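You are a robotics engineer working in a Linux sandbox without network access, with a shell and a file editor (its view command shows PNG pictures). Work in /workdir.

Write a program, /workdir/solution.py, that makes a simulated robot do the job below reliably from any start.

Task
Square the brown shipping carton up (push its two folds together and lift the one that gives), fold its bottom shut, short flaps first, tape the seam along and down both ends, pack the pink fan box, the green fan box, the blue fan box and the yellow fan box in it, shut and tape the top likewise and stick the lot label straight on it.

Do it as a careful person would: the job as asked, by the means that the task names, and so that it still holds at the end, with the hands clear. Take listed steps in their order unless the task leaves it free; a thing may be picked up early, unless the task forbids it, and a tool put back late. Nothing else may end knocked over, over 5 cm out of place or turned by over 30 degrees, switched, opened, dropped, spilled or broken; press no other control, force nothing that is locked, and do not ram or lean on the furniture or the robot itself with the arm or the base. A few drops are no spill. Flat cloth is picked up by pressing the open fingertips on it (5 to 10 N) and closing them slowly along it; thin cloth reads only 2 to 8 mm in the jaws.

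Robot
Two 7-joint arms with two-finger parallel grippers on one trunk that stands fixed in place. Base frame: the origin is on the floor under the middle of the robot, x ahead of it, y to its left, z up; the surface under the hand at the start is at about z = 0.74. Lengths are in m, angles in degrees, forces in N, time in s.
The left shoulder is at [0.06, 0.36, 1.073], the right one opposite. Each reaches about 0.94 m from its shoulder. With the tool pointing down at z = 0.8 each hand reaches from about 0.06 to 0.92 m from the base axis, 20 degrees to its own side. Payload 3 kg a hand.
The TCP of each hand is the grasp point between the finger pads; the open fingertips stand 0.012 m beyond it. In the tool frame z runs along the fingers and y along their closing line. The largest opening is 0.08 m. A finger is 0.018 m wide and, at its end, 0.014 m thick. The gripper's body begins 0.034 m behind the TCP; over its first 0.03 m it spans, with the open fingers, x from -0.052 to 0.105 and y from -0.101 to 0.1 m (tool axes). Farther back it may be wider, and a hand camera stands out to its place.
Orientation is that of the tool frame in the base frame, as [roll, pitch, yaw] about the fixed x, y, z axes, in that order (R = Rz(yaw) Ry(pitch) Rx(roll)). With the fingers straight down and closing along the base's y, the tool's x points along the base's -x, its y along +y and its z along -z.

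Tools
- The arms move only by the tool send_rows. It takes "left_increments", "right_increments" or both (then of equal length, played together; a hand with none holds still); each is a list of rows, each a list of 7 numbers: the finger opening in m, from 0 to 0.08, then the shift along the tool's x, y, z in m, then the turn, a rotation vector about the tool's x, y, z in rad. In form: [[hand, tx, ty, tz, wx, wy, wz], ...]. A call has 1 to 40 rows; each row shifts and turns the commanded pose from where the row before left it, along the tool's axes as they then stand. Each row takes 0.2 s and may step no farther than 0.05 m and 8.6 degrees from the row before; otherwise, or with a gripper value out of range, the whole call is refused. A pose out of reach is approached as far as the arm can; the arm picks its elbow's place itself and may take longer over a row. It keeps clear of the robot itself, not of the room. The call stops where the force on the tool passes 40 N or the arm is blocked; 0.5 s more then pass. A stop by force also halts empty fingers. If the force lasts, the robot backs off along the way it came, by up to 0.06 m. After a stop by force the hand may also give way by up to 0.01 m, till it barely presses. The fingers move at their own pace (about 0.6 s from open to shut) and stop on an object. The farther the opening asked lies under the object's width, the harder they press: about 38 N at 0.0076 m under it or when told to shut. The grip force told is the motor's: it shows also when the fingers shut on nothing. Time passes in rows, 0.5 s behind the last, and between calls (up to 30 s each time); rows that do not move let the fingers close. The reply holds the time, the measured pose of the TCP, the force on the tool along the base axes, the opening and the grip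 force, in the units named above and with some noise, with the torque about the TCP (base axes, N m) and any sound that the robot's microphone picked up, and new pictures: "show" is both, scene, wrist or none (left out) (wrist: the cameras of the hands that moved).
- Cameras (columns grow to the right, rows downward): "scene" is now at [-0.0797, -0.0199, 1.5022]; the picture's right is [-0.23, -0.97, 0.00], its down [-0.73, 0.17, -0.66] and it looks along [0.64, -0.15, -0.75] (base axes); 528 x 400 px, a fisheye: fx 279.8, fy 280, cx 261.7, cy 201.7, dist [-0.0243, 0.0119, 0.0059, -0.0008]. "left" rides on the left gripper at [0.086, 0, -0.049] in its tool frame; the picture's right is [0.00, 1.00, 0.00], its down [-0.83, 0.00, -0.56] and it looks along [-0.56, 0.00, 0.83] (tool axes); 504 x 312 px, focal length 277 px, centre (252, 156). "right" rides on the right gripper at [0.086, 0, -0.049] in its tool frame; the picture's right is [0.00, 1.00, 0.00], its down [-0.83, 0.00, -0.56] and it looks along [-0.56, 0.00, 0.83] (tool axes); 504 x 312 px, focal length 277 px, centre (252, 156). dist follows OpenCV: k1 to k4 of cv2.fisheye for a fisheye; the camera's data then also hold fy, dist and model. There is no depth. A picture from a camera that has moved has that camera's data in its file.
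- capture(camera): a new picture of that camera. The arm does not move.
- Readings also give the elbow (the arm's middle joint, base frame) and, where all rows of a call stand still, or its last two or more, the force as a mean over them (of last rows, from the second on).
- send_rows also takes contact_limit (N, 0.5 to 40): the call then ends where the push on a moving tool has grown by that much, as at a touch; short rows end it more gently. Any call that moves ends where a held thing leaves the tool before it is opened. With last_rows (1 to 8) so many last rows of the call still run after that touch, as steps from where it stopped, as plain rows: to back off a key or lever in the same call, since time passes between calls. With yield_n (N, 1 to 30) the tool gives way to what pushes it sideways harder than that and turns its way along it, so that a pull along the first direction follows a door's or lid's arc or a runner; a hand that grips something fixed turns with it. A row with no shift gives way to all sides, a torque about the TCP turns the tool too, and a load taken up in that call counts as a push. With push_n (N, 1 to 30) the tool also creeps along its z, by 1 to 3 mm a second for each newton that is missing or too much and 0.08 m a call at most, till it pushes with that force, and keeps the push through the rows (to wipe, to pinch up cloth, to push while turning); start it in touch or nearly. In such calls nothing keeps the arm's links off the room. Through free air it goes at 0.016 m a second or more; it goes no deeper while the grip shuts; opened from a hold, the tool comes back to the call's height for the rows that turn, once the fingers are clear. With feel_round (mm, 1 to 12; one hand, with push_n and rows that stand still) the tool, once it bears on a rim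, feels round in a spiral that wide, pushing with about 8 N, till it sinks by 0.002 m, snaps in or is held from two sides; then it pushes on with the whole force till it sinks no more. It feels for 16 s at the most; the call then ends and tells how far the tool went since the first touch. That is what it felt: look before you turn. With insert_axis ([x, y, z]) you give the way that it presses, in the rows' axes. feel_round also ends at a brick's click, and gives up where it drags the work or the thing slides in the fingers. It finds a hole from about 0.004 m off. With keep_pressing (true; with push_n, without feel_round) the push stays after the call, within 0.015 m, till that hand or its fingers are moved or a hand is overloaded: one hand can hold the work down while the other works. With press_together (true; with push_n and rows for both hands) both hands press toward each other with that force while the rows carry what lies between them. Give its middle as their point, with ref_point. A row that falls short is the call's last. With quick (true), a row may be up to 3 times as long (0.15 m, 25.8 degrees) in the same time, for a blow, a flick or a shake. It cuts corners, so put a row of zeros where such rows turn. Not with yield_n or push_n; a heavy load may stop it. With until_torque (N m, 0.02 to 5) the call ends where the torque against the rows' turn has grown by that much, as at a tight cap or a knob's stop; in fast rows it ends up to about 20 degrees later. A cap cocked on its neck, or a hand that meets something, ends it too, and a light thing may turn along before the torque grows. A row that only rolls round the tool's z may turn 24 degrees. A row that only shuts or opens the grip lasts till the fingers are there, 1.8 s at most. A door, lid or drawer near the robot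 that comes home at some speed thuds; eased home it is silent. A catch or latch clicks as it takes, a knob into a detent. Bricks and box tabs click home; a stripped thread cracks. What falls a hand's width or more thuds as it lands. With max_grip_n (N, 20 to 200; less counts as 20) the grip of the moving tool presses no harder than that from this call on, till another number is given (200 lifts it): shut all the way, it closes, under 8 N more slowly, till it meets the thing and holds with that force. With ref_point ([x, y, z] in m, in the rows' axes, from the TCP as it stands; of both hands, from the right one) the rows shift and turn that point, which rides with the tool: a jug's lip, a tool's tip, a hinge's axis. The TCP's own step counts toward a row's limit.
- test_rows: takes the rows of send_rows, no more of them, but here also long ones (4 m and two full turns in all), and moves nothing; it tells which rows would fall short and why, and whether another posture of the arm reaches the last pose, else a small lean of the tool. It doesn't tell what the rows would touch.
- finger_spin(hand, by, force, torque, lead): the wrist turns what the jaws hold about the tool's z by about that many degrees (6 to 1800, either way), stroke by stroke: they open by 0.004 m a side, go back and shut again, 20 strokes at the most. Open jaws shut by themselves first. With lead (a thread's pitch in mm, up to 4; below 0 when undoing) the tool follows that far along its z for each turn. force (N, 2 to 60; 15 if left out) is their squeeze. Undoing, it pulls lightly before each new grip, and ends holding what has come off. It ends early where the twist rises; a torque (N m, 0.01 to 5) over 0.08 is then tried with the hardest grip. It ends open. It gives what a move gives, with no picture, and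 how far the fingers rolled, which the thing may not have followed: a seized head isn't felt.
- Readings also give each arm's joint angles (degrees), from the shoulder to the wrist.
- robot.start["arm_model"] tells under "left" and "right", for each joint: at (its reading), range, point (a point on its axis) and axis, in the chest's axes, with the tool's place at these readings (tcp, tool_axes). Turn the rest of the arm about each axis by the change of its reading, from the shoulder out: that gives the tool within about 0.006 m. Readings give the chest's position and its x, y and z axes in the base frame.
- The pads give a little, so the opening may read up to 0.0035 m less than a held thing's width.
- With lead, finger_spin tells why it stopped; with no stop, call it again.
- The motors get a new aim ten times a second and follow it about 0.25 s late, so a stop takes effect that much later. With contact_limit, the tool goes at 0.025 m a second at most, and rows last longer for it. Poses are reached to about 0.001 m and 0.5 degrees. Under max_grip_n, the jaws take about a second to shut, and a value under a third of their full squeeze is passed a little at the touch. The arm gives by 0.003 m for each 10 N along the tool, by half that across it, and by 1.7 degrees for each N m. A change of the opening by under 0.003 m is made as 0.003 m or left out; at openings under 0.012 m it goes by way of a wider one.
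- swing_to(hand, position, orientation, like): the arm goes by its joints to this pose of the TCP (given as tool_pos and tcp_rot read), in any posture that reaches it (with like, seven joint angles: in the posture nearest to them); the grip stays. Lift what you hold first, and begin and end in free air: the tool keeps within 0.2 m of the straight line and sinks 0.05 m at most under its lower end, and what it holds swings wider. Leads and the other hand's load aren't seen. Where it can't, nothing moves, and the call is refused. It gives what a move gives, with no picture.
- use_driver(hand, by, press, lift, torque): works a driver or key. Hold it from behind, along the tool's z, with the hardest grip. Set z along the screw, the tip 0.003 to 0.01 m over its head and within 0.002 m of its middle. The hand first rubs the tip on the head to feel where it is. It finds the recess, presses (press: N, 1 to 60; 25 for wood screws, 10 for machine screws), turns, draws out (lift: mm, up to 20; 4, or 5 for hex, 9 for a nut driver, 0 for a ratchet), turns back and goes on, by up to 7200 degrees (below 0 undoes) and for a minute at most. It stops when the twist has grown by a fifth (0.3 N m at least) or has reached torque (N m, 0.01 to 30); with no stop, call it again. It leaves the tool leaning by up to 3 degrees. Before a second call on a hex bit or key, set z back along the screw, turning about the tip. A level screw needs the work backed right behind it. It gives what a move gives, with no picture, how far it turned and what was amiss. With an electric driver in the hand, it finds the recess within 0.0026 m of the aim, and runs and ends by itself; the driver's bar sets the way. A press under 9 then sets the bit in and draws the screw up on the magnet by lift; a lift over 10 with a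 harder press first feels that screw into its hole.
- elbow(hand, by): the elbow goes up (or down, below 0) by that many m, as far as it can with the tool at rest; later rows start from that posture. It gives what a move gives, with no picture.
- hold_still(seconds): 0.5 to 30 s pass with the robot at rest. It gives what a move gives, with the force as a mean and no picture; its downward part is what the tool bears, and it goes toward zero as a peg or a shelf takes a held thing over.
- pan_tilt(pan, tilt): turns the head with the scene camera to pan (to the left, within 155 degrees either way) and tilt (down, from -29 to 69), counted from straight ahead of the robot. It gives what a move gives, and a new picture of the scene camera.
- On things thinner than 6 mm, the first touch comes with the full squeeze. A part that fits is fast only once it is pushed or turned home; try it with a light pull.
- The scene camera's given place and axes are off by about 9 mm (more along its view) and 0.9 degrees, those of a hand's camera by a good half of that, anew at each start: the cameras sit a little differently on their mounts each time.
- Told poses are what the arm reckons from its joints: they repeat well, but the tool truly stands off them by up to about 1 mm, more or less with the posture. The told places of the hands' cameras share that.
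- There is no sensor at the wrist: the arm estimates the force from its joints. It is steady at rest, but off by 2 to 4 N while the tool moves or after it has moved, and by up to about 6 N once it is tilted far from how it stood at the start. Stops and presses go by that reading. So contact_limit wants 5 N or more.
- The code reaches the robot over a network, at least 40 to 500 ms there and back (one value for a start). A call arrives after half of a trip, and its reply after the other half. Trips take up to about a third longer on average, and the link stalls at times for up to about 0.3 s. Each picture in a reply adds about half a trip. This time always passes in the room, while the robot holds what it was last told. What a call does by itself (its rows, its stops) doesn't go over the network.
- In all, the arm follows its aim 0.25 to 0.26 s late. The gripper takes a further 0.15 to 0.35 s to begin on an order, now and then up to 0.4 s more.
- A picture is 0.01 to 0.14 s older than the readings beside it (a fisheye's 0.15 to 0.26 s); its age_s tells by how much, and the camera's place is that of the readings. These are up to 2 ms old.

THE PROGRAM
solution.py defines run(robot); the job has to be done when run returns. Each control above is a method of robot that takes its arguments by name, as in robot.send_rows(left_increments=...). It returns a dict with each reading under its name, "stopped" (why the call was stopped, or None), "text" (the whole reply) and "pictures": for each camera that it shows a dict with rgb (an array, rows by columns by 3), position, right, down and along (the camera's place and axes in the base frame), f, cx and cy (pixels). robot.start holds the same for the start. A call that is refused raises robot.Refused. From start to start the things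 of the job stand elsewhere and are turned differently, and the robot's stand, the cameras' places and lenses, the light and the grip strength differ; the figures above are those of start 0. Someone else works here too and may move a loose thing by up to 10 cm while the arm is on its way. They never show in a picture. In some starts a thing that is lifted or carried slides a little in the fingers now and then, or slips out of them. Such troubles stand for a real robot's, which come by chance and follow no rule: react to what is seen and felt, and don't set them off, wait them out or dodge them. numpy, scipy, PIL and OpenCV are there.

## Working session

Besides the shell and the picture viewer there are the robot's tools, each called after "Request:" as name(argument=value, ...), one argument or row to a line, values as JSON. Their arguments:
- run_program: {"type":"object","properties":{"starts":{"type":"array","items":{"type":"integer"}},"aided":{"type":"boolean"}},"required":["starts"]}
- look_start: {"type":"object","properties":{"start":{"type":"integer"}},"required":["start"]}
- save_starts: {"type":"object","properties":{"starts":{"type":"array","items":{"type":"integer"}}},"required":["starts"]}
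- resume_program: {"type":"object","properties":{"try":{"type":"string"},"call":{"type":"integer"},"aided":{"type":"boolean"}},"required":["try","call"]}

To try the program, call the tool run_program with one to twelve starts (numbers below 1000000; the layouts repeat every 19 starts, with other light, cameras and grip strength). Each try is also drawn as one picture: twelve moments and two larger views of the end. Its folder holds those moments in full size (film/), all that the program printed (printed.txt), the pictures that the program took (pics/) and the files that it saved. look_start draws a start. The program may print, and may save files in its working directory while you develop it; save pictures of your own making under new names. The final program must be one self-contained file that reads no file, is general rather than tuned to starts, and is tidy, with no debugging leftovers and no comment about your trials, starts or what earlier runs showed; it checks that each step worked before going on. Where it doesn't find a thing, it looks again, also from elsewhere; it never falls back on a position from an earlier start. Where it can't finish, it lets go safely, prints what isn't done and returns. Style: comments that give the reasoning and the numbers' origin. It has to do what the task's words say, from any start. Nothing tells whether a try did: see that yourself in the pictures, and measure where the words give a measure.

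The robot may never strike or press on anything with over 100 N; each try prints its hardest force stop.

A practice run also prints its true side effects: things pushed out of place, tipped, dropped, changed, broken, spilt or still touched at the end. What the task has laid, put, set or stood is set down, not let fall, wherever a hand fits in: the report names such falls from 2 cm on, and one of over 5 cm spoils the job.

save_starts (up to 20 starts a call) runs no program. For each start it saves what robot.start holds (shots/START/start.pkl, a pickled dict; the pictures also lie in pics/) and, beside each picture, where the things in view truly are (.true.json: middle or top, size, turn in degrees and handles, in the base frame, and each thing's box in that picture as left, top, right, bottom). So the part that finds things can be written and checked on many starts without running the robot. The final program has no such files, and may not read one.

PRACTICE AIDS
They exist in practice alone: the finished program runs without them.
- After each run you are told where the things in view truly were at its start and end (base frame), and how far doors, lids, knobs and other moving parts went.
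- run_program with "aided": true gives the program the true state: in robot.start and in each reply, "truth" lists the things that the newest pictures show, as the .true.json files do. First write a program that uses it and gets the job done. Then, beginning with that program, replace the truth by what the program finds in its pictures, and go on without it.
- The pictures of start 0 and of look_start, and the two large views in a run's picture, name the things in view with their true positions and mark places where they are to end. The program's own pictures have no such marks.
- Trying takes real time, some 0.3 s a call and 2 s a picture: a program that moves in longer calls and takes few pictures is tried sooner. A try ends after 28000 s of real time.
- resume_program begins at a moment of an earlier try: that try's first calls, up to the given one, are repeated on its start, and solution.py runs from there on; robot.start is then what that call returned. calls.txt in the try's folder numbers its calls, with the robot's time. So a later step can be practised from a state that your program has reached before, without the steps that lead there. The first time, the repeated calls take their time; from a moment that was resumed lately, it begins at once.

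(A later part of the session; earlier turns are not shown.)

View /workdir/start0/pics/000_scene.png

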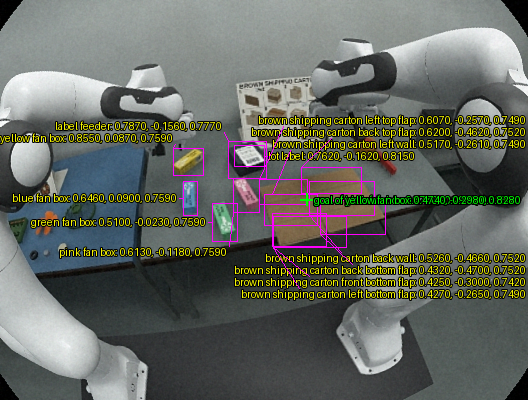

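```bash
cd /workdir && wc -l lib*.py e1.py e1[4-9].py e2[0-6].py && cat lib3.py lib4.py lib5.py
```

```text
   88 lib0.py
   29 lib1.py
   17 lib2.py
  186 lib3.py
   35 lib4.py
   50 lib5.py
   34 e1.py
   12 e14.py
   15 e15.py
   14 e16.py
   19 e17.py
   19 e18.py
   29 e19.py
   15 e20.py
   31 e21.py
   15 e22.py
   20 e23.py
   11 e24.py
   17 e25.py
   14 e26.py
  670 total
TABLE=0.74
def sind(a): return math.sin(math.radians(a))
def cosd(a): return math.cos(math.radians(a))
def az(a): return np.array([cosd(a),sind(a),0.])
def JJ(b,tag=''): print(tag,'L',np.round(J(b,'left')).astype(int),'R',np.round(J(b,'right')).astype(int),'t',b.last['clock'])
def down(yaw): return rot(Z,yaw)@DOWN
def end_hand(side,c,e,roll,half,tilt=None):
    n=-side*e; u=rot(e,roll)@Z; t=6*cosd(roll) if tilt is None else tilt
    R=frame(n*cosd(t)-u*sind(t),x=u)
    return c-n*half-R@[0,0,0.012],R,0.016
def ends(b,L,**k): return b.move(left=[end_hand(1,*a) for a in L],right=[end_hand(-1,*a) for a in L],**k)
def turn(b,c0,a0,r0,c1,a1,r1):
    """c0,c1 grip points; a azimuth of e; r roll"""
    e0,e1=az(a0),az(a1); h=0.1178
    hi=lambda c:np.array([c[0],c[1],1.02])
    ends(b,[(hi(c0),e0,r0,0.15),(c0,e0,r0,0.14)]); ends(b,[(c0,e0,r0,0.128)],step=0.01); JJ(b,'near')
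    ends(b,[(c0,e0,r0,h)],step=0.003); F(b,'touch')
    ends(b,[(c0+Z*0.02,e0,r0,h)],step=0.01)
    L=[(hi(c0),e0,r0,h)]+[(hi(c0+(c1-c0)*t),az(a0+(a1-a0)*t),r0+(r1-r0)*t,h) for t in np.linspace(0,1,19)[1:]]+[(c1+Z*0.012,e1,r1,h)]
    ends(b,L,step=0.02); F(b,'turned'); JJ(b)
    ends(b,[(c1,e1,r1,h)],step=0.003); F(b,'low')
    ends(b,[(c1,e1,r1,0.13)],step=0.004)
    ends(b,[(c1,e1,r1,0.145),(hi(c1),e1,r1,0.16)])
def carton(b):
    T=truth(b.snap('scene')); g=lambda n:np.array(T[P_+n]['centre']) if P_+n in T else None
    print({n[len(P_):]:(t['centre'],t.get('now')) for n,t in T.items() if P_ in n and 'wall' in n},T.get(P_[:-1],{}).get('centre'),T.get(P_[:-1],{}).get('yaw'))
def short2(b,C,a,rim,deep):
    e=az(a); f=np.cross(e,Z); R=frame(-Z,y=e)
    def at(s,lat,h): return (np.array([*C[:2],rim+h+0.012])+s*e*(0.122-lat+0.054)+f*0.027,R,0.08)
    def both(L,**k): return b.move(left=[at(1,*a) for a in L],right=[at(-1,*a) for a in L],**k)
    go(b,'left',at(1,-0.02,0.17)); go(b,'right',at(-1,-0.02,0.17))
    both([(-0.02,0.15),(-0.015,0.07)]); JJ(b,'short')
    both([(0.0,0.07),(0.025,0.063),(0.045,0.048),(0.057,0.025),(0.06,0.002)],step=0.008); F(b,'90')
    P=[(0.06,-0.030),(0.05,-0.033),(0.042,-0.036),(0.036,-0.038)] if deep else [(0.06,-0.03),(0.055,-0.036)]
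    both(P,step=0.004); F(b,'deep'); print(A(b))
    b.call('hold_still',seconds=12)
    both(P[::-1][1:]+[(0.06,0.01)],step=0.006); both([(0.06,0.06),(0.03,0.15)]); print(A(b))
def flap_hand(C,a,rim,s,ang,r=0.062,off=0.0,lean=25):
    f=np.cross(az(a),Z); o=np.array([*C[:2],rim])+s*f*0.087
    R=frame(-Z*cosd(lean)-s*f*sind(lean),x=s*f)
    tip=o+(-s*f*sind(ang)+Z*cosd(ang))*r+(s*f*cosd(ang)+Z*sind(ang))*(0.002+off)
    return (tip-R@np.array([-0.009 if ang<90-lean else 0.009,0,0.012]),R,0.06)
up=lambda w,d:(w[0]+d,w[1],w[2])
def long2(b,C,a,rim):
    f=np.cross(az(a),Z); at=lambda s,*k:flap_hand(C,a,rim,s,*k)
    def both(L,**k): return b.move(left=[at(-1,*k) for k in L],right=[at(1,*k) for k in L],**k)
    p=b.cmd['right'][0]; w=up(at(1,0,0.062,0.02),Z*0.1)
    b.move(left=(b.cmd['left'][0]+az(a)*0.1-f*0.1+Z*0.03,None)); go(b,'right',up(w,Z*0.03-az(a)*0.1))
    b.move(left=up(at(-1,0,0.062,0.02),Z*0.1),right=w); JJ(b,'long')
    both([(0,0.062,0.02)])
    both([(k,) for k in range(0,61,10)]+[(66,0.047),(75,0.047),(84,0.047)],step=0.008); F(b,'84'); print(A(b))
    b.call('hold_still',seconds=10)
    b.move(left=up(at(-1,84,0.047),Z*0.1-f*0.03),right=up(at(1,84,0.047),Z*0.1+f*0.03),step=0.015); print(A(b))
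    p=b.cmd['right'][0]
    b.move(right=(p-az(a)*0.2+Z*0.05,None)); go(b,'right',(np.array([0.5,-0.52,1.1]),down(10))); JJ(b,'long done')
def hold_pose(C,a,top,h,eh=0.07,dirn=55,lean=30):
    w=az(a+dirn); R=frame(-Z*cosd(lean)-w*sind(lean),x=w)
    return np.array([*C[:2],top+h])-az(a)*eh-R@[0.009,0,0.012],R,0.08
GR=np.array([-0.130,-0.017,0.0])
def gun_pick(b,g0,yaw,pitch=65):
    Gm=rot(Z,yaw); R=Gm@DOWN; h=g0+Gm@GR
    b.move(right=[(h+Z*0.15,R,0.05),(h+Z*0.04,R,0.05)]); b.move(right=(h,R,0.05),step=0.015)
    b.move(right=[(h,R,0.0)]*6,max_grip_n=20)
    nose=g0+Gm@[0.1535,-0.017,-0.029]
    b.move(right=[(nose+rot(Gm@Y,k)@(h-nose),R) for k in np.linspace(0,pitch,14)[1:]],step=0.012)
    b.move(right=[(None,None,0.0)]*4,max_grip_n=200)
    b.move(right=(b.cmd['right'][0]+Z*0.08,R),step=0.02); F(b,'gun up',['right'])
def gun_state(b):
    """true gun frame in the tool frame"""
    g=G(b); p,R=b.pose('right'); hd=np.array(g['handles'][0]); c=np.array(g['centre']); print(g)
    v=R.T@(c-p); print('centre in tool',v,'delta',np.degrees(np.arctan2(v[2],-v[0])),'r',np.hypot(v[0],v[2]))
    return np.degrees(np.arctan2(v[2],-v[0])),np.hypot(v[0],v[2])
def gpose(roller,gam,d,dl,r=0.130):
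    Gm=gunframe(gam,d); return roller+Gm@(np.array([-r,-0.017,0])-ROLLER),Gm@rot(Y,-dl)@DOWN,0.0
def FG(b,tag,C,d,dl,r):
    L=b.last; p,R=b.pose('right'); Gm=R@(rot(Y,-dl)@DOWN).T; ro=p-Gm@(np.array([-r,-0.017,0])-ROLLER)-C; Fo=np.array(L['right_contact_force']); s=np.cross(Z,d)
    print(tag,'roller e,lat,h',np.round([ro@d,ro@s,ro[2]],4),'F',np.round([Fo@d,Fo@s,Fo[2]],1),'T',np.round(np.array(L['right_wrist_torque'])@s,2),'o',L['right_opening'],'LF',L['left_contact_force'],str(L.get('heard',''))[:60])
SHO={'left':np.array([0.06,0.36,1.073]),'right':np.array([0.06,-0.36,1.073])}
def go(b,h,w,j7=None):
    p,R=w[0],w[1]; s=1 if h=='right' else -1
    v=p-R[:,2]*0.2-SHO[h]; j1=s*math.degrees(math.atan2(v[1],v[0]))
    if R[2,2]<-0.5:
        yaw=s*math.degrees(math.atan2(-R[1,0],-R[0,0])); k=(j1-yaw+225)%360-225
        like=[j1,15,0,110,0,60,k]
    else: like=[j1,30,0,120,90,80,j7]
    b.swing(h,p,R,like=like); p1,R1=b.pose(h)
    print('go',h,np.round(like).astype(int),np.round(J(b,h)).astype(int),'err',np.round((p1-p)*1000,1),np.round(np.degrees(Rot.from_matrix(R1@R.T).as_rotvec()),2),b.last['stopped'] or '')
def turn(b,c0,a0,c1,a1):
    e0,e1=az(a0),az(a1); h=0.1182; r0,r1=-90,0
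    hi=lambda c,z=1.02:np.array([c[0],c[1],z])
    for s,hd in((1,'left'),(-1,'right')): go(b,hd,end_hand(s,hi(c0,1.08),e0,r0,0.19),-70)
    ends(b,[(hi(c0),e0,r0,0.15),(c0,e0,r0,0.14)]); ends(b,[(c0,e0,r0,0.128)],step=0.01); JJ(b,'near'); F(b); print(end_hand(1,c0,e0,r0,.128)[0],end_hand(-1,c0,e0,r0,.128)[0])
    ends(b,[(c0,e0,r0,h)],step=0.003); F(b,'touch')
    ends(b,[(c0+Z*0.02,e0,r0,h)],step=0.01)
    L=[(hi(c0),e0,r0,h)]+[(hi(c0+(c1-c0)*t),az(a0+(a1-a0)*t),r0+(r1-r0)*t,h) for t in np.linspace(0,1,19)[1:]]+[(c1+Z*0.012,e1,r1,h)]
    r=ends(b,L,step=0.02); F(b,'turned'); JJ(b)
    ends(b,[(c1,e1,r1,h)],step=0.003); F(b,'low')
    ends(b,[(c1,e1,r1,0.13)],step=0.004)
    ends(b,[(c1,e1,r1,0.145),(hi(c1,1.0),e1,r1,0.16),(hi(c1,1.1),e1,r1,0.2,30)]); JJ(b,'out')
def hold_pose(C,a,top,h,eh=0.055,dirn=57,lean=36):
    w=az(a+dirn); R=frame(-Z*cosd(lean)-w*sind(lean),x=-w)
    return np.array([*C[:2],top+h])-az(a)*eh-R@[-0.009,0,0.012],R,0.08
def tape_pose(C,d,dl,r,e,h,gam,phi,N):
    """roller centre at (e,h); surface normal phi (0 start wall, 90 top, 180 far wall); N wanted push"""
    n=-d*cosd(phi)+Z*sind(phi); ro=C+d*e+Z*h
    p,R,o=gpose(ro,gam,d,dl,r); soft=np.cross(np.cross(Z,d),unit(ro-p))
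    return p-N*(0.0004*Z*n[2]+0.0003*n+0.0029*soft*(soft@n)),R,o
def tape(b,C,a,top,dl,r,N=5.5,leg=0.06):
    d=-az(a); C=np.array([*C[:2],top]); L=0.1238; rr=0.012
    W=lambda *k:tape_pose(C,d,dl,r,*k); P=lambda t:FG(b,t,C,d,dl,r)
    b.move(right=[(b.cmd['right'][0]*[1,1,0]+Z*(top+0.36),None),W(0.2,0.10,285,0,0)])
    f=np.cross(az(a),Z)
    b.move(right=[up(W(0.1,0.10,280,0,0),f*0.08),up(W(-0.1,0.10,280,0,0),f*0.05),W(-0.17,0.05,280,0,0),W(-0.16,-leg,280,0,0)],step=0.03); JJ(b,'start'); P('free'); keep(b,'right','t0'); keep(b,'scene','s0')
    b.move(right=W(-L-rr,-leg,280,0,N),step=0.005); P('wall')
    b.move(right=W(-L-rr,-0.03,280,0,N),step=0.005); P('wall')
    b.move(right=W(-L-rr,-0.003,280,0,N),step=0.005); P('wall')
    for ph in (30,60,90):
        b.move(right=[W(-L-rr*cosd(k),rr*sind(k)-0.003*cosd(k),280,k,N) for k in (ph-20,ph-10,ph)],step=0.004); P(ph)
    b.move(right=W(-0.1,rr,280,90,N),step=0.005); P('top')
    b.move(right=W(-0.075,rr,280,90,N),step=0.005); P('top'); print(A(b)); keep(b,'right','t1')
    H=lambda *k,**kw:hold_pose(C,a,top,*k,**kw)
    b.move(left=[H(0.012),up(H(0.03),az(a+80)*0.12),up(H(0.03),az(a+60)*0.25)],step=0.02); print(A(b)); P('alone')
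    for e in (-0.03,0.02,0.07,0.112):
        b.move(right=W(e,rr,280+32*(e+0.075)/0.187,90,N),step=0.006); P(e)
    H2=lambda h:H(h,eh=-0.02,dirn=35,lean=25)
    b.move(left=[up(H2(0.05),az(a+30)*0.12),H2(0.02)]); b.move(left=H2(-0.006),step=0.003); P('held'); JJ(b)
    for ph in (120,150,180):
        b.move(right=[W(L-rr*cosd(k),rr*sind(k)+0.003*cosd(k),312,k,N) for k in (ph-30,ph-20,ph-10,ph)],step=0.004); P(ph)
    for h in (-0.03,-leg):
        b.move(right=W(L+rr,h,312,180,N),step=0.005); P(h)
    keep(b,'right','t2'); JJ(b)
    b.move(right=W(L+rr+0.09,-leg,312,180,0),step=0.008); P('off')
    b.move(right=W(0.25,0.05,290,180,0),left=[H2(0.03)]); P('away')
    b.move(left=up(H2(0.1),az(a+30)*0.25)); print(A(b)); keep(b,'scene','s3')
def tape(b,C,a,top,dl,r,N=5.8,leg=0.06):
    d=-az(a); C=np.array([*C[:2],top]); L=0.1238; rr=0.012
    W=lambda *k:tape_pose(C,d,dl,r,*k); P=lambda t:FG(b,t,C,d,dl,r)
    b.move(right=[(b.cmd['right'][0]*[1,1,0]+Z*(top+0.36),None),W(0.2,0.10,285,0,0)])
    f=np.cross(az(a),Z)
    b.move(right=[up(W(0.1,0.10,280,0,0),f*0.08),up(W(-0.1,0.10,280,0,0),f*0.05),W(-0.17,0.05,280,0,0),W(-0.16,-leg,280,0,0)],step=0.03); JJ(b,'start')
    b.move(right=W(-L-rr,-leg,280,0,6.3),step=0.005); P('wall')
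    b.move(right=W(-L-rr,-0.006,280,0,6.3),step=0.005); P('wall')
    corner=lambda s,k,g:W(s*(L-0.008*sind(k)+rr*cosd(k)),rr*sind(k)-0.006*cosd(k),g,90+s*(90-k),N)
    for ph in (30,60,90):
        b.move(right=[corner(-1,k,280) for k in (ph-20,ph-10,ph)],step=0.004); P(ph)
    b.move(right=W(-0.075,rr,280,90,N),step=0.005); P('top')
    H=lambda *k,**kw:hold_pose(C,a,top,*k,**kw)
    b.move(left=[H(0.02),up(H(0.05,0.03,57,20),-f*0.16)],step=0.02); JJ(b,'aside')
    b.move(right=[W(e,rr,280+42*(e+0.075)/0.187,90,N) for e in np.linspace(-0.075,0.112,8)[1:]],step=0.006); P('end')
    b.move(left=H(0.02,-0.02),step=0.02); b.move(left=H(-0.016,-0.02),step=0.004); P('held'); JJ(b)
    for e,h in ((0.132,-0.001),(0.145,0.0),(0.140,-0.012)):
        b.move(right=W(e,h,322,0,0),step=0.003); P((e,h))
    for h in (-0.014,-0.03,-leg):
        b.move(right=W(L+rr,h,322,180,9),step=0.005); P(h)
    keep(b,'right','t2'); JJ(b)
    b.move(right=W(L+rr+0.09,-leg,322,180,0),step=0.008); P('off')
    b.move(right=W(0.25,0.05,290,180,0),left=[H(0.03,-0.02)]); P('away')
    b.move(left=up(H(0.15,-0.12,57,15),-f*0.05)); go(b,'left',(np.array([0.5,0.2,1.1]),DOWN)); print(A(b)); keep(b,'scene','s3')
def gun_back(b,g0,yaw,dl,r):
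    Gm=rot(Z,yaw); R=Gm@DOWN; h=g0+Gm@[-r,-0.017,0]; nose=g0+Gm@[0.1535,-0.017,-0.029]
    at=lambda k,z=0:(nose+Z*z+rot(Gm@Y,k)@(h-nose),R)
    b.move(right=[at(dl,0.1),at(dl,0.015)],step=0.03); b.move(right=at(dl,0.002),step=0.004); F(b,'nose',['right'])
    b.move(right=[at(dl,0.002)]*4,max_grip_n=20)
    b.move(right=[at(k) for k in np.linspace(dl,0,14)[1:]],step=0.012); F(b,'laid',['right']); print(G(b))
    b.move(right=[(None,None,0.05)]*5,max_grip_n=200); b.move(right=(h+Z*0.2,R)); print(G(b))
def cpose(b,cam='scene'):
    T=truth(b.snap(cam)); c=T.get(P_[:-1])
    if c is None: return None
    a=c['yaw']+180; e=az(a); f=np.cross(e,Z); return np.array(c['centre'])+f*0.087,a,T
def end_hand(side,c,e,roll,half,tilt=None,tl=None):
    n=-side*e; u=rot(e,roll)@Z; t=6*cosd(roll) if tilt is None else tilt
    if side==1 and tl is not None: t=tl
    R=frame(n*cosd(t)-u*sind(t),x=u)
    return c-n*half+u*0.009-R@[0.009,0,0.012],R,0.02
def turn(b,c0,a0,c1,a1,tl=6):
    e0,e1=az(a0),az(a1); h=0.1175; r0,r1=-90,0
    hi=lambda c,z=1.02:np.array([c[0],c[1],z])
    for s,hd in((1,'left'),(-1,'right')): go(b,hd,end_hand(s,hi(c0,1.08),e0,r0,0.19),-70)
    ends(b,[(hi(c0),e0,r0,0.15),(c0,e0,r0,0.14)]); ends(b,[(c0,e0,r0,0.128)],step=0.01)
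    ends(b,[(c0,e0,r0,h)],step=0.003); F(b,'touch')
    ends(b,[(c0+Z*0.02,e0,r0,h)],step=0.01)
    L=[(hi(c0),e0,r0,h)]+[(hi(c0+(c1-c0)*t),az(a0+(a1-a0)*t),r0+(r1-r0)*t,h) for t in np.linspace(0,1,19)[1:]]+[(c1+Z*0.035,e1,r1,h)]
    r=ends(b,L,step=0.02)
    ends(b,[(c1+Z*0.035*(1-t),e1,r1,h,6,6+(tl-6)*min(1,t*1.15)) for t in np.linspace(0,1,13)[1:]],step=0.003); F(b,'low')
    ends(b,[(c1,e1,r1,0.13,6,tl)],step=0.004)
    ends(b,[(c1,e1,r1,0.145,6,tl),(hi(c1,1.0),e1,r1,0.16,6,tl),(hi(c1,1.1),e1,r1,0.2,30)]); JJ(b,'out')
def box_pick(b,c,yaw,off=0.018,z=0.771):
    us=[az(yaw),-az(yaw)]; u=min(us,key=lambda u:u@az(-20))
    R=frame(-Z,x=u); g=np.array([c[0],c[1],z])-u*off
    go(b,'left',(g+Z*0.12,R)); b.move(left=(g+Z*0.04,R,0.066)); b.move(left=(g,R,0.066),step=0.012)
    f0=b.call('hold_still',seconds=0.6)['left_mean force']
    b.move(left=[(g,R,0.0)],max_grip_n=20); b.move(left=[(g,R,0.0)]*3); F(b,'grip',['left'])
    b.move(left=(g+Z*0.06,R),step=0.015); print(f0,b.call('hold_still',seconds=0.6)['left_mean force']); F(b,'up',['left'])
    b.move(left=(g*[1,1,0]+Z*1.0,R))
def in_pose(C,a,de,th,z,o=None,df=0.027):
    e=az(a); f=np.cross(e,Z); R=frame(-Z*cosd(th)+e*sind(th),x=-f)
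    return np.array([*C[:2],z])+e*de+f*df,R,o
def boxes(b,C,a,cam='left'):
    T=truth(b.snap(cam)); e=az(a); f=np.cross(e,Z)
    print({n[:2]:(round((np.array(t['centre'])-C)@e,3),round((np.array(t['centre'])-C)@f,3),t['centre'][2],round((t['yaw']-a)%180-90),t['tilt']) for n,t in T.items() if 'fan' in n and np.linalg.norm((np.array(t['centre'])-C)[:2])<0.15},T.get(P_[:-1],{}).get('centre'),T.get(P_[:-1],{}).get('yaw'))
def short3(b,C,a,rim,P,wait):
    e=az(a); f=np.cross(e,Z); R=frame(-Z,y=e)
    def at(s,lat,h): return (np.array([*C[:2],rim+h+0.012])+s*e*(0.122-lat+0.054)+f*0.027,R,0.08)
    def both(L,**k): return b.move(left=[at(1,*a) for a in L],right=[at(-1,*a) for a in L],**k)
    go(b,'left',at(1,-0.02,0.17)); go(b,'right',at(-1,-0.02,0.17))
    both([(-0.02,0.15),(-0.015,0.07)])
    both([(0.0,0.07),(0.025,0.063),(0.045,0.048),(0.057,0.025),(0.06,0.002)],step=0.008); F(b,'90')
    both(P,step=0.004); F(b,'deep'); print(A(b))
    b.call('hold_still',seconds=wait)
    both(P[::-1][1:]+[(0.06,0.01)],step=0.006); both([(0.06,0.06),(0.03,0.15)]); print(A(b))
def pin_pose(C,a,rim,h,df,lean):
    f=np.cross(az(a),Z); R=frame(-Z*cosd(lean)-f*sind(lean),x=-f)
    return np.array([*C[:2],rim+h])+f*df-R@[-0.009,0,0.012],R,0.08
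def corner_hand(s,C,a,rim,lat,h,df,roll,t=20):
    e=az(a); f=np.cross(e,Z); n=-s*e; u=rot(e,roll)@Z; R=frame(n*cosd(t)-u*sind(t),x=u)
    y=-0.054*np.sign(R[:,1]@f)
    return np.array([*C[:2],rim+h])+s*e*(0.122-lat)+f*df-R@[-0.009,y,0.012],R,0.08
def corner_hand(s,C,a,rim,lat,h,df,roll,o=0.08,outer=False,t=20):
    e=az(a); f=np.cross(e,Z); n=-s*e; u=rot(e,roll)@Z; R=frame(n*cosd(t)-u*sind(t),x=u)
    y=(o/2 if outer else -o/2-0.014)*np.sign(R[:,1]@f)
    return np.array([*C[:2],rim+h])+s*e*(0.122-lat)+f*df-R@[-0.009,y,0.012],R,o
def lab_hand(T,u,th,o,side=1):
    """finger tips at T, pointing along u and th degrees down; camera to the left (side 1)"""
    R=frame(u*cosd(th)-Z*sind(th),x=side*np.cross(Z,u))
    return T-R@[0,0,0.012],R,o
def lab(b,cam='scene'):
    T=truth(b.snap(cam)); return {k:v for k,v in T.get('lot label',{}).items() if k not in('name','box')}
LIMITS=np.array([[-164,164],[-99,99],[-164,164],[45,174],[-164,164],[-33,179],[-209,119]],float)
def postures(hand,p,R):
    d3,a4,d5,a7,TL=0.316,0.0825,0.384,0.088,0.207
    L1,L2,B1,B2=math.hypot(d3,a4),math.hypot(d5,a4),math.atan2(a4,d3),math.atan2(a4,d5)
    dot=lambda a,b:(a*b).sum(-1,keepdims=True); sg=1 if hand=='right' else -1
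    j7=np.radians(np.tile(np.arange(-207,119,3.),2))[:,None]; branch=np.repeat([1,-1],len(j7)//2)[:,None]
    x6=np.cos(j7)*R[:,0]-sg*np.sin(j7)*R[:,1]; y6=np.cross(R[:,2],x6)
    W=p-TL*R[:,2]+a7*x6; v=W-SHO[hand]; D=np.sqrt(dot(v,v)); e=v/D
    with np.errstate(invalid='ignore',divide='ignore'):
        j4=np.pi-np.arccos((L1**2+L2**2-D**2)/(2*L1*L2))+B1+B2
        af=np.arccos((L2**2+D**2-L1**2)/(2*L2*D))+B2
        k=y6-e*dot(y6,e); kn=np.sqrt(dot(k,k)); k=k/kn
        c=dot(e,y6)/np.tan(af)/kn
        m=c*k+branch*np.sqrt(1-c*c)*np.cross(e,k)
    z4=np.cos(af)*e-np.sin(af)*m; y4=np.cross(m,e); x4=np.cross(y4,z4)
    z3=np.cos(j4)*z4-np.sin(j4)*x4; x3=np.cross(y4,z3)
    j5=np.arctan2(-dot(y6,x4),dot(y6,y4)); j6=np.arctan2(-dot(z4,x6),dot(z4,R[:,2]))
    j1=np.arctan2(z3[:,1:2],z3[:,:1]); j2=np.arccos(np.clip(z3[:,2:],-1,1)); j3=np.arctan2(y4[:,2:],-x3[:,2:])
    flip=abs(j1)>np.pi/2
    wrap=lambda a:(a+np.pi)%(2*np.pi)-np.pi
    q=np.degrees(np.hstack([sg*wrap(j1+np.pi*flip),np.where(flip,-j2,j2),sg*wrap(j3+np.pi*flip),j4,sg*j5,j6,j7]))
    side=np.degrees(np.arcsin(np.clip(y4[:,2],-1,1)))*sg
    margin=np.minimum(q-LIMITS[:,0],LIMITS[:,1]-q).min(1)
    ok=(margin>0)&(m[:,2]>0)
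    return q[ok],margin[ok],side[ok]
def posture(hand,p,R):
    q,m,s=postures(hand,p,R)
    if not len(q): return None
    return q[np.argmin(abs(s)+3*np.maximum(0,30-m))]
def go2(b,h,w):
    q=posture(h,w[0],w[1]); b.swing(h,w[0],w[1],like=[float(v) for v in q]); print('go2',h,np.round(q).astype(int),np.round(J(b,h)).astype(int),b.last['stopped'] or '')
def go2(b,h,w):
    q=posture(h,w[0],w[1])
    try: b.swing(h,w[0],w[1],like=[float(v) for v in q])
    except b.r.Refused as e:
        print('refused',e)
        p0=b.pose(h)[0]; m=(p0+w[0])/2; m[2]=max(p0[2],w[0][2])+0.03
        q0=np.array(J(b,h)); best=None
        for yaw in range(0,360,15):
            k=posture(h,m,down(yaw))
            if k is not None and (best is None or abs(k-(q+q0)/2).sum()<best[0]): best=(abs(k-(q+q0)/2).sum(),yaw,k)
        b.swing(h,m,down(best[1]),like=[float(v) for v in best[2]]); JJ(b,'via')
        b.swing(h,w[0],w[1],like=[float(v) for v in q])
    print('go2',h,np.round(q).astype(int),np.round(J(b,h)).astype(int),b.last['stopped'] or '')
```

```bash
cd /workdir && cat lib1.py lib2.py; cat solution.py | tail -60
```

```text
P_='brown shipping carton '
def A(b,keys=None,cam='scene'):
    T=truth(b.snap(cam)); c=T.get('brown shipping carton')
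    s=' '.join(f"{''.join(w[0] for w in n[len(P_):].split())}={t['now']}" for n,t in sorted(T.items()) if 'now' in t)
    g=T.get('red tape gun')
    return s+(f" C{c['centre']} {c['yaw']} {c['tilt']}" if c else '')+(f" G{g['centre']} {g['yaw']} {g['tilt']}" if g else '')
def F(b,tag='',hands=('left','right')):
    L=b.last; print(tag,*[f"| {h[0]} {L[h+'_tool_pos']} F{L[h+'_contact_force']} T{L[h+'_wrist_torque']} o{L[h+'_opening']}" for h in hands])
def short_flaps(b,C,e,rim):
    f=np.cross(e,Z); R=frame(-Z,y=e)
    def at(s,lat,h): return (np.array([*C[:2],rim+h+0.012])+s*e*(0.122-lat+0.054)+f*0.027,R,0.08)
    def both(L,**k): return b.move(left=[at(1,*a) for a in L],right=[at(-1,*a) for a in L],**k)
    both([(-0.02,0.13),(-0.015,0.07)])
    both([(0.0,0.07),(0.025,0.063),(0.045,0.048),(0.057,0.025),(0.06,0.002)],step=0.008); F(b,'90'); print(A(b))
    both([(0.06,-0.030)],step=0.005); F(b,'125'); print(A(b))
    both([(0.06,0.01)],step=0.01); both([(0.06,0.06),(0.03,0.14)]); print(A(b))
def long_flaps(b,C,e,rim):
    f=np.cross(e,Z)
    def at(s,a,r=0.062,off=0.0):
        t=np.radians(a); o=np.array([*C[:2],rim])+s*f*0.087
        R=frame(-Z*math.cos(.44)-s*f*math.sin(.44),x=s*f)
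        tip=o+(-s*f*np.sin(t)+Z*np.cos(t))*r+(s*f*np.cos(t)+Z*np.sin(t))*(0.002+off)
        return (tip-R@np.array([-0.009 if a<65 else 0.009,0,0.012]),R,0.06)
    def both(L,**k): return b.move(left=[at(-1,*a) for a in L],right=[at(1,*a) for a in L],**k)
    up=lambda w,d:(w[0]+d,w[1],w[2])
    b.move(left=up(at(-1,0,off=0.02),Z*0.1),right=up(at(1,0,off=0.02),Z*0.1))
    both([(0,0.062,0.02)])
    both([(a,) for a in range(0,61,10)]+[(66,0.047),(75,0.047),(82,0.047)],step=0.008); F(b,'82'); print(A(b))
    b.move(left=up(at(-1,82,0.047),Z*0.1-f*0.03),right=up(at(1,82,0.047),Z*0.1+f*0.03),step=0.015); print(A(b))
GRIP=np.array([-0.126,-0.017,0.003]); ROLLER=np.array([0.1415,-0.0505,0.0]); DELTA=60
RT=rot(Y,-DELTA)@DOWN@rot(Z,180)
def gunframe(gam,d):
    u=-d; g=math.radians(gam)
    gx=math.cos(g)*u+math.sin(g)*Z; gy=-math.sin(g)*u+math.cos(g)*Z; return np.column_stack([gx,gy,np.cross(gx,gy)])
def gunpose(roller,gam,d,out=0):
    Gm=gunframe(gam,d); p=roller+Gm@(GRIP-ROLLER)
    return p,rot(d,out)@Gm@RT
def G(b,cam='scene'):
    T=truth(b.snap(cam)); g=T.get('red tape gun'); return g and {k:v for k,v in g.items() if k not in('name','size','box')}
def J(b,h): return b.last[h+'_joint angles']
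def FR(b,tag): 
    L=b.last; p,R=b.pose('right'); Gm=R@RT.T; print(tag,'roller',p-Gm@(GRIP-ROLLER),'F',L['right_contact_force'],'T',L['right_wrist_torque'],'o',L['right_opening'],'LF',L['left_contact_force'],L.get('heard',''))
def resume(b,h,p,R,o): b.cmd[h]=(p,R); b.open[h]=o
def holder(P,d,dirn,lean,o=0.08):
    w=rot(Z,dirn)@(-d); t=math.radians(lean); R=frame(-Z*math.cos(t)-w*math.sin(t),x=-w)
    return P-R@[-0.009,0,0.012],R,o

    def swing(self, hand, pose):
        """Goes through free air to a pose, in the arm's best posture for it. The opening stays."""
        def go(position, R, joints):
            angles = Rotation.from_matrix(R).as_euler("xyz", degrees=True)
            reply = self.call("swing_to", hand=hand, position=position.tolist(), orientation=angles.tolist(), like=joints.tolist())
            self.aim[hand] = self.pose(hand).opened(self.aim[hand].opening)
            if reply["stopped"]:
                raise Trouble(f"the {hand} arm was stopped: {reply['stopped']}")

        joints, _ = posture(hand, pose.position, pose.R)
        if joints is None:
            raise Trouble(f"the {hand} arm cannot reach {pose.position.round(2)}")
        try:
            go(pose.position, pose.R, joints)
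        except self.robot.Refused:
            # A wide change of the wrist strays too far from the straight line: stop half way, fingers down.
            ends = np.array([self.pose(hand).position, pose.position])
            middle = np.append(ends.mean(0)[:2], ends[:, 2].max() + 0.03)
            between = [(down(yaw), posture(hand, middle, down(yaw))[0]) for yaw in range(0, 360, 15)]
            between = [(R, q) for R, q in between if q is not None]
            if not between:
                raise Trouble(f"the {hand} arm finds no way to {pose.position.round(2)}")
            go(middle, *min(between, key=lambda way: abs(way[1] - (joints + self.joints(hand)) / 2).sum()))
            go(pose.position, pose.R, joints)

    def picture(self, name):
        data = self.call("capture", camera=name)["pictures"][name]
        spheres = [sphere for hand in HANDS for sphere in arm_spheres(hand, self.joints(hand), self.opening(hand))]
        return Picture(self.cameras[name], data, spheres)


# ---- development only
import pickle, os
np.set_printoptions(precision=4, suppress=True, linewidth=200)
_pic = Rig.picture
_n = [0]
def _picture(self, name):
    p = _pic(self, name)
    R = self.readings
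    tag = f"p{_n[0]:03d}_{name}"; _n[0] += 1
    pickle.dump(dict(name=name, data=p.data, joints={h: self.joints(h) for h in HANDS}, opening={h: self.opening(h) for h in HANDS},
                     pose={h: tuple(self.pose(h)) for h in HANDS}, truth=R.get('truth'), clock=R['clock']), open(tag + '.pkl', 'wb'))
    p.tag = tag
    return p
Rig.picture = _picture
PARK={"left":Pose(np.array([0.40,0.40,1.14]),down(-50)),"right":Pose(np.array([0.36,-0.58,1.16]),down(40))}
def view(target,yaw,height=0.3):
    return Pose(np.array([*target[:2],TABLE+height-0.049])-heading(yaw)*(height*0.679-0.086),down(yaw))
def run(robot):
    r=Rig(robot)
    r.move(**{h:r.aim[h].raised(1.14) for h in HANDS})
    for h in HANDS: r.swing(h,PARK[h])
    r.call('pan_tilt',pan=-12,tilt=48)
    r.picture('scene')
    for h,t,yaws in(('left',(0.6,0.0),(-170,-80,30)),('right',(0.58,-0.33),(170,80,-30))):
        for y in yaws:
            try: r.swing(h,view(t,y,0.34)); r.picture(h)
            except Trouble as e: print(e)
        r.swing(h,PARK[h]); r.picture(h)
```

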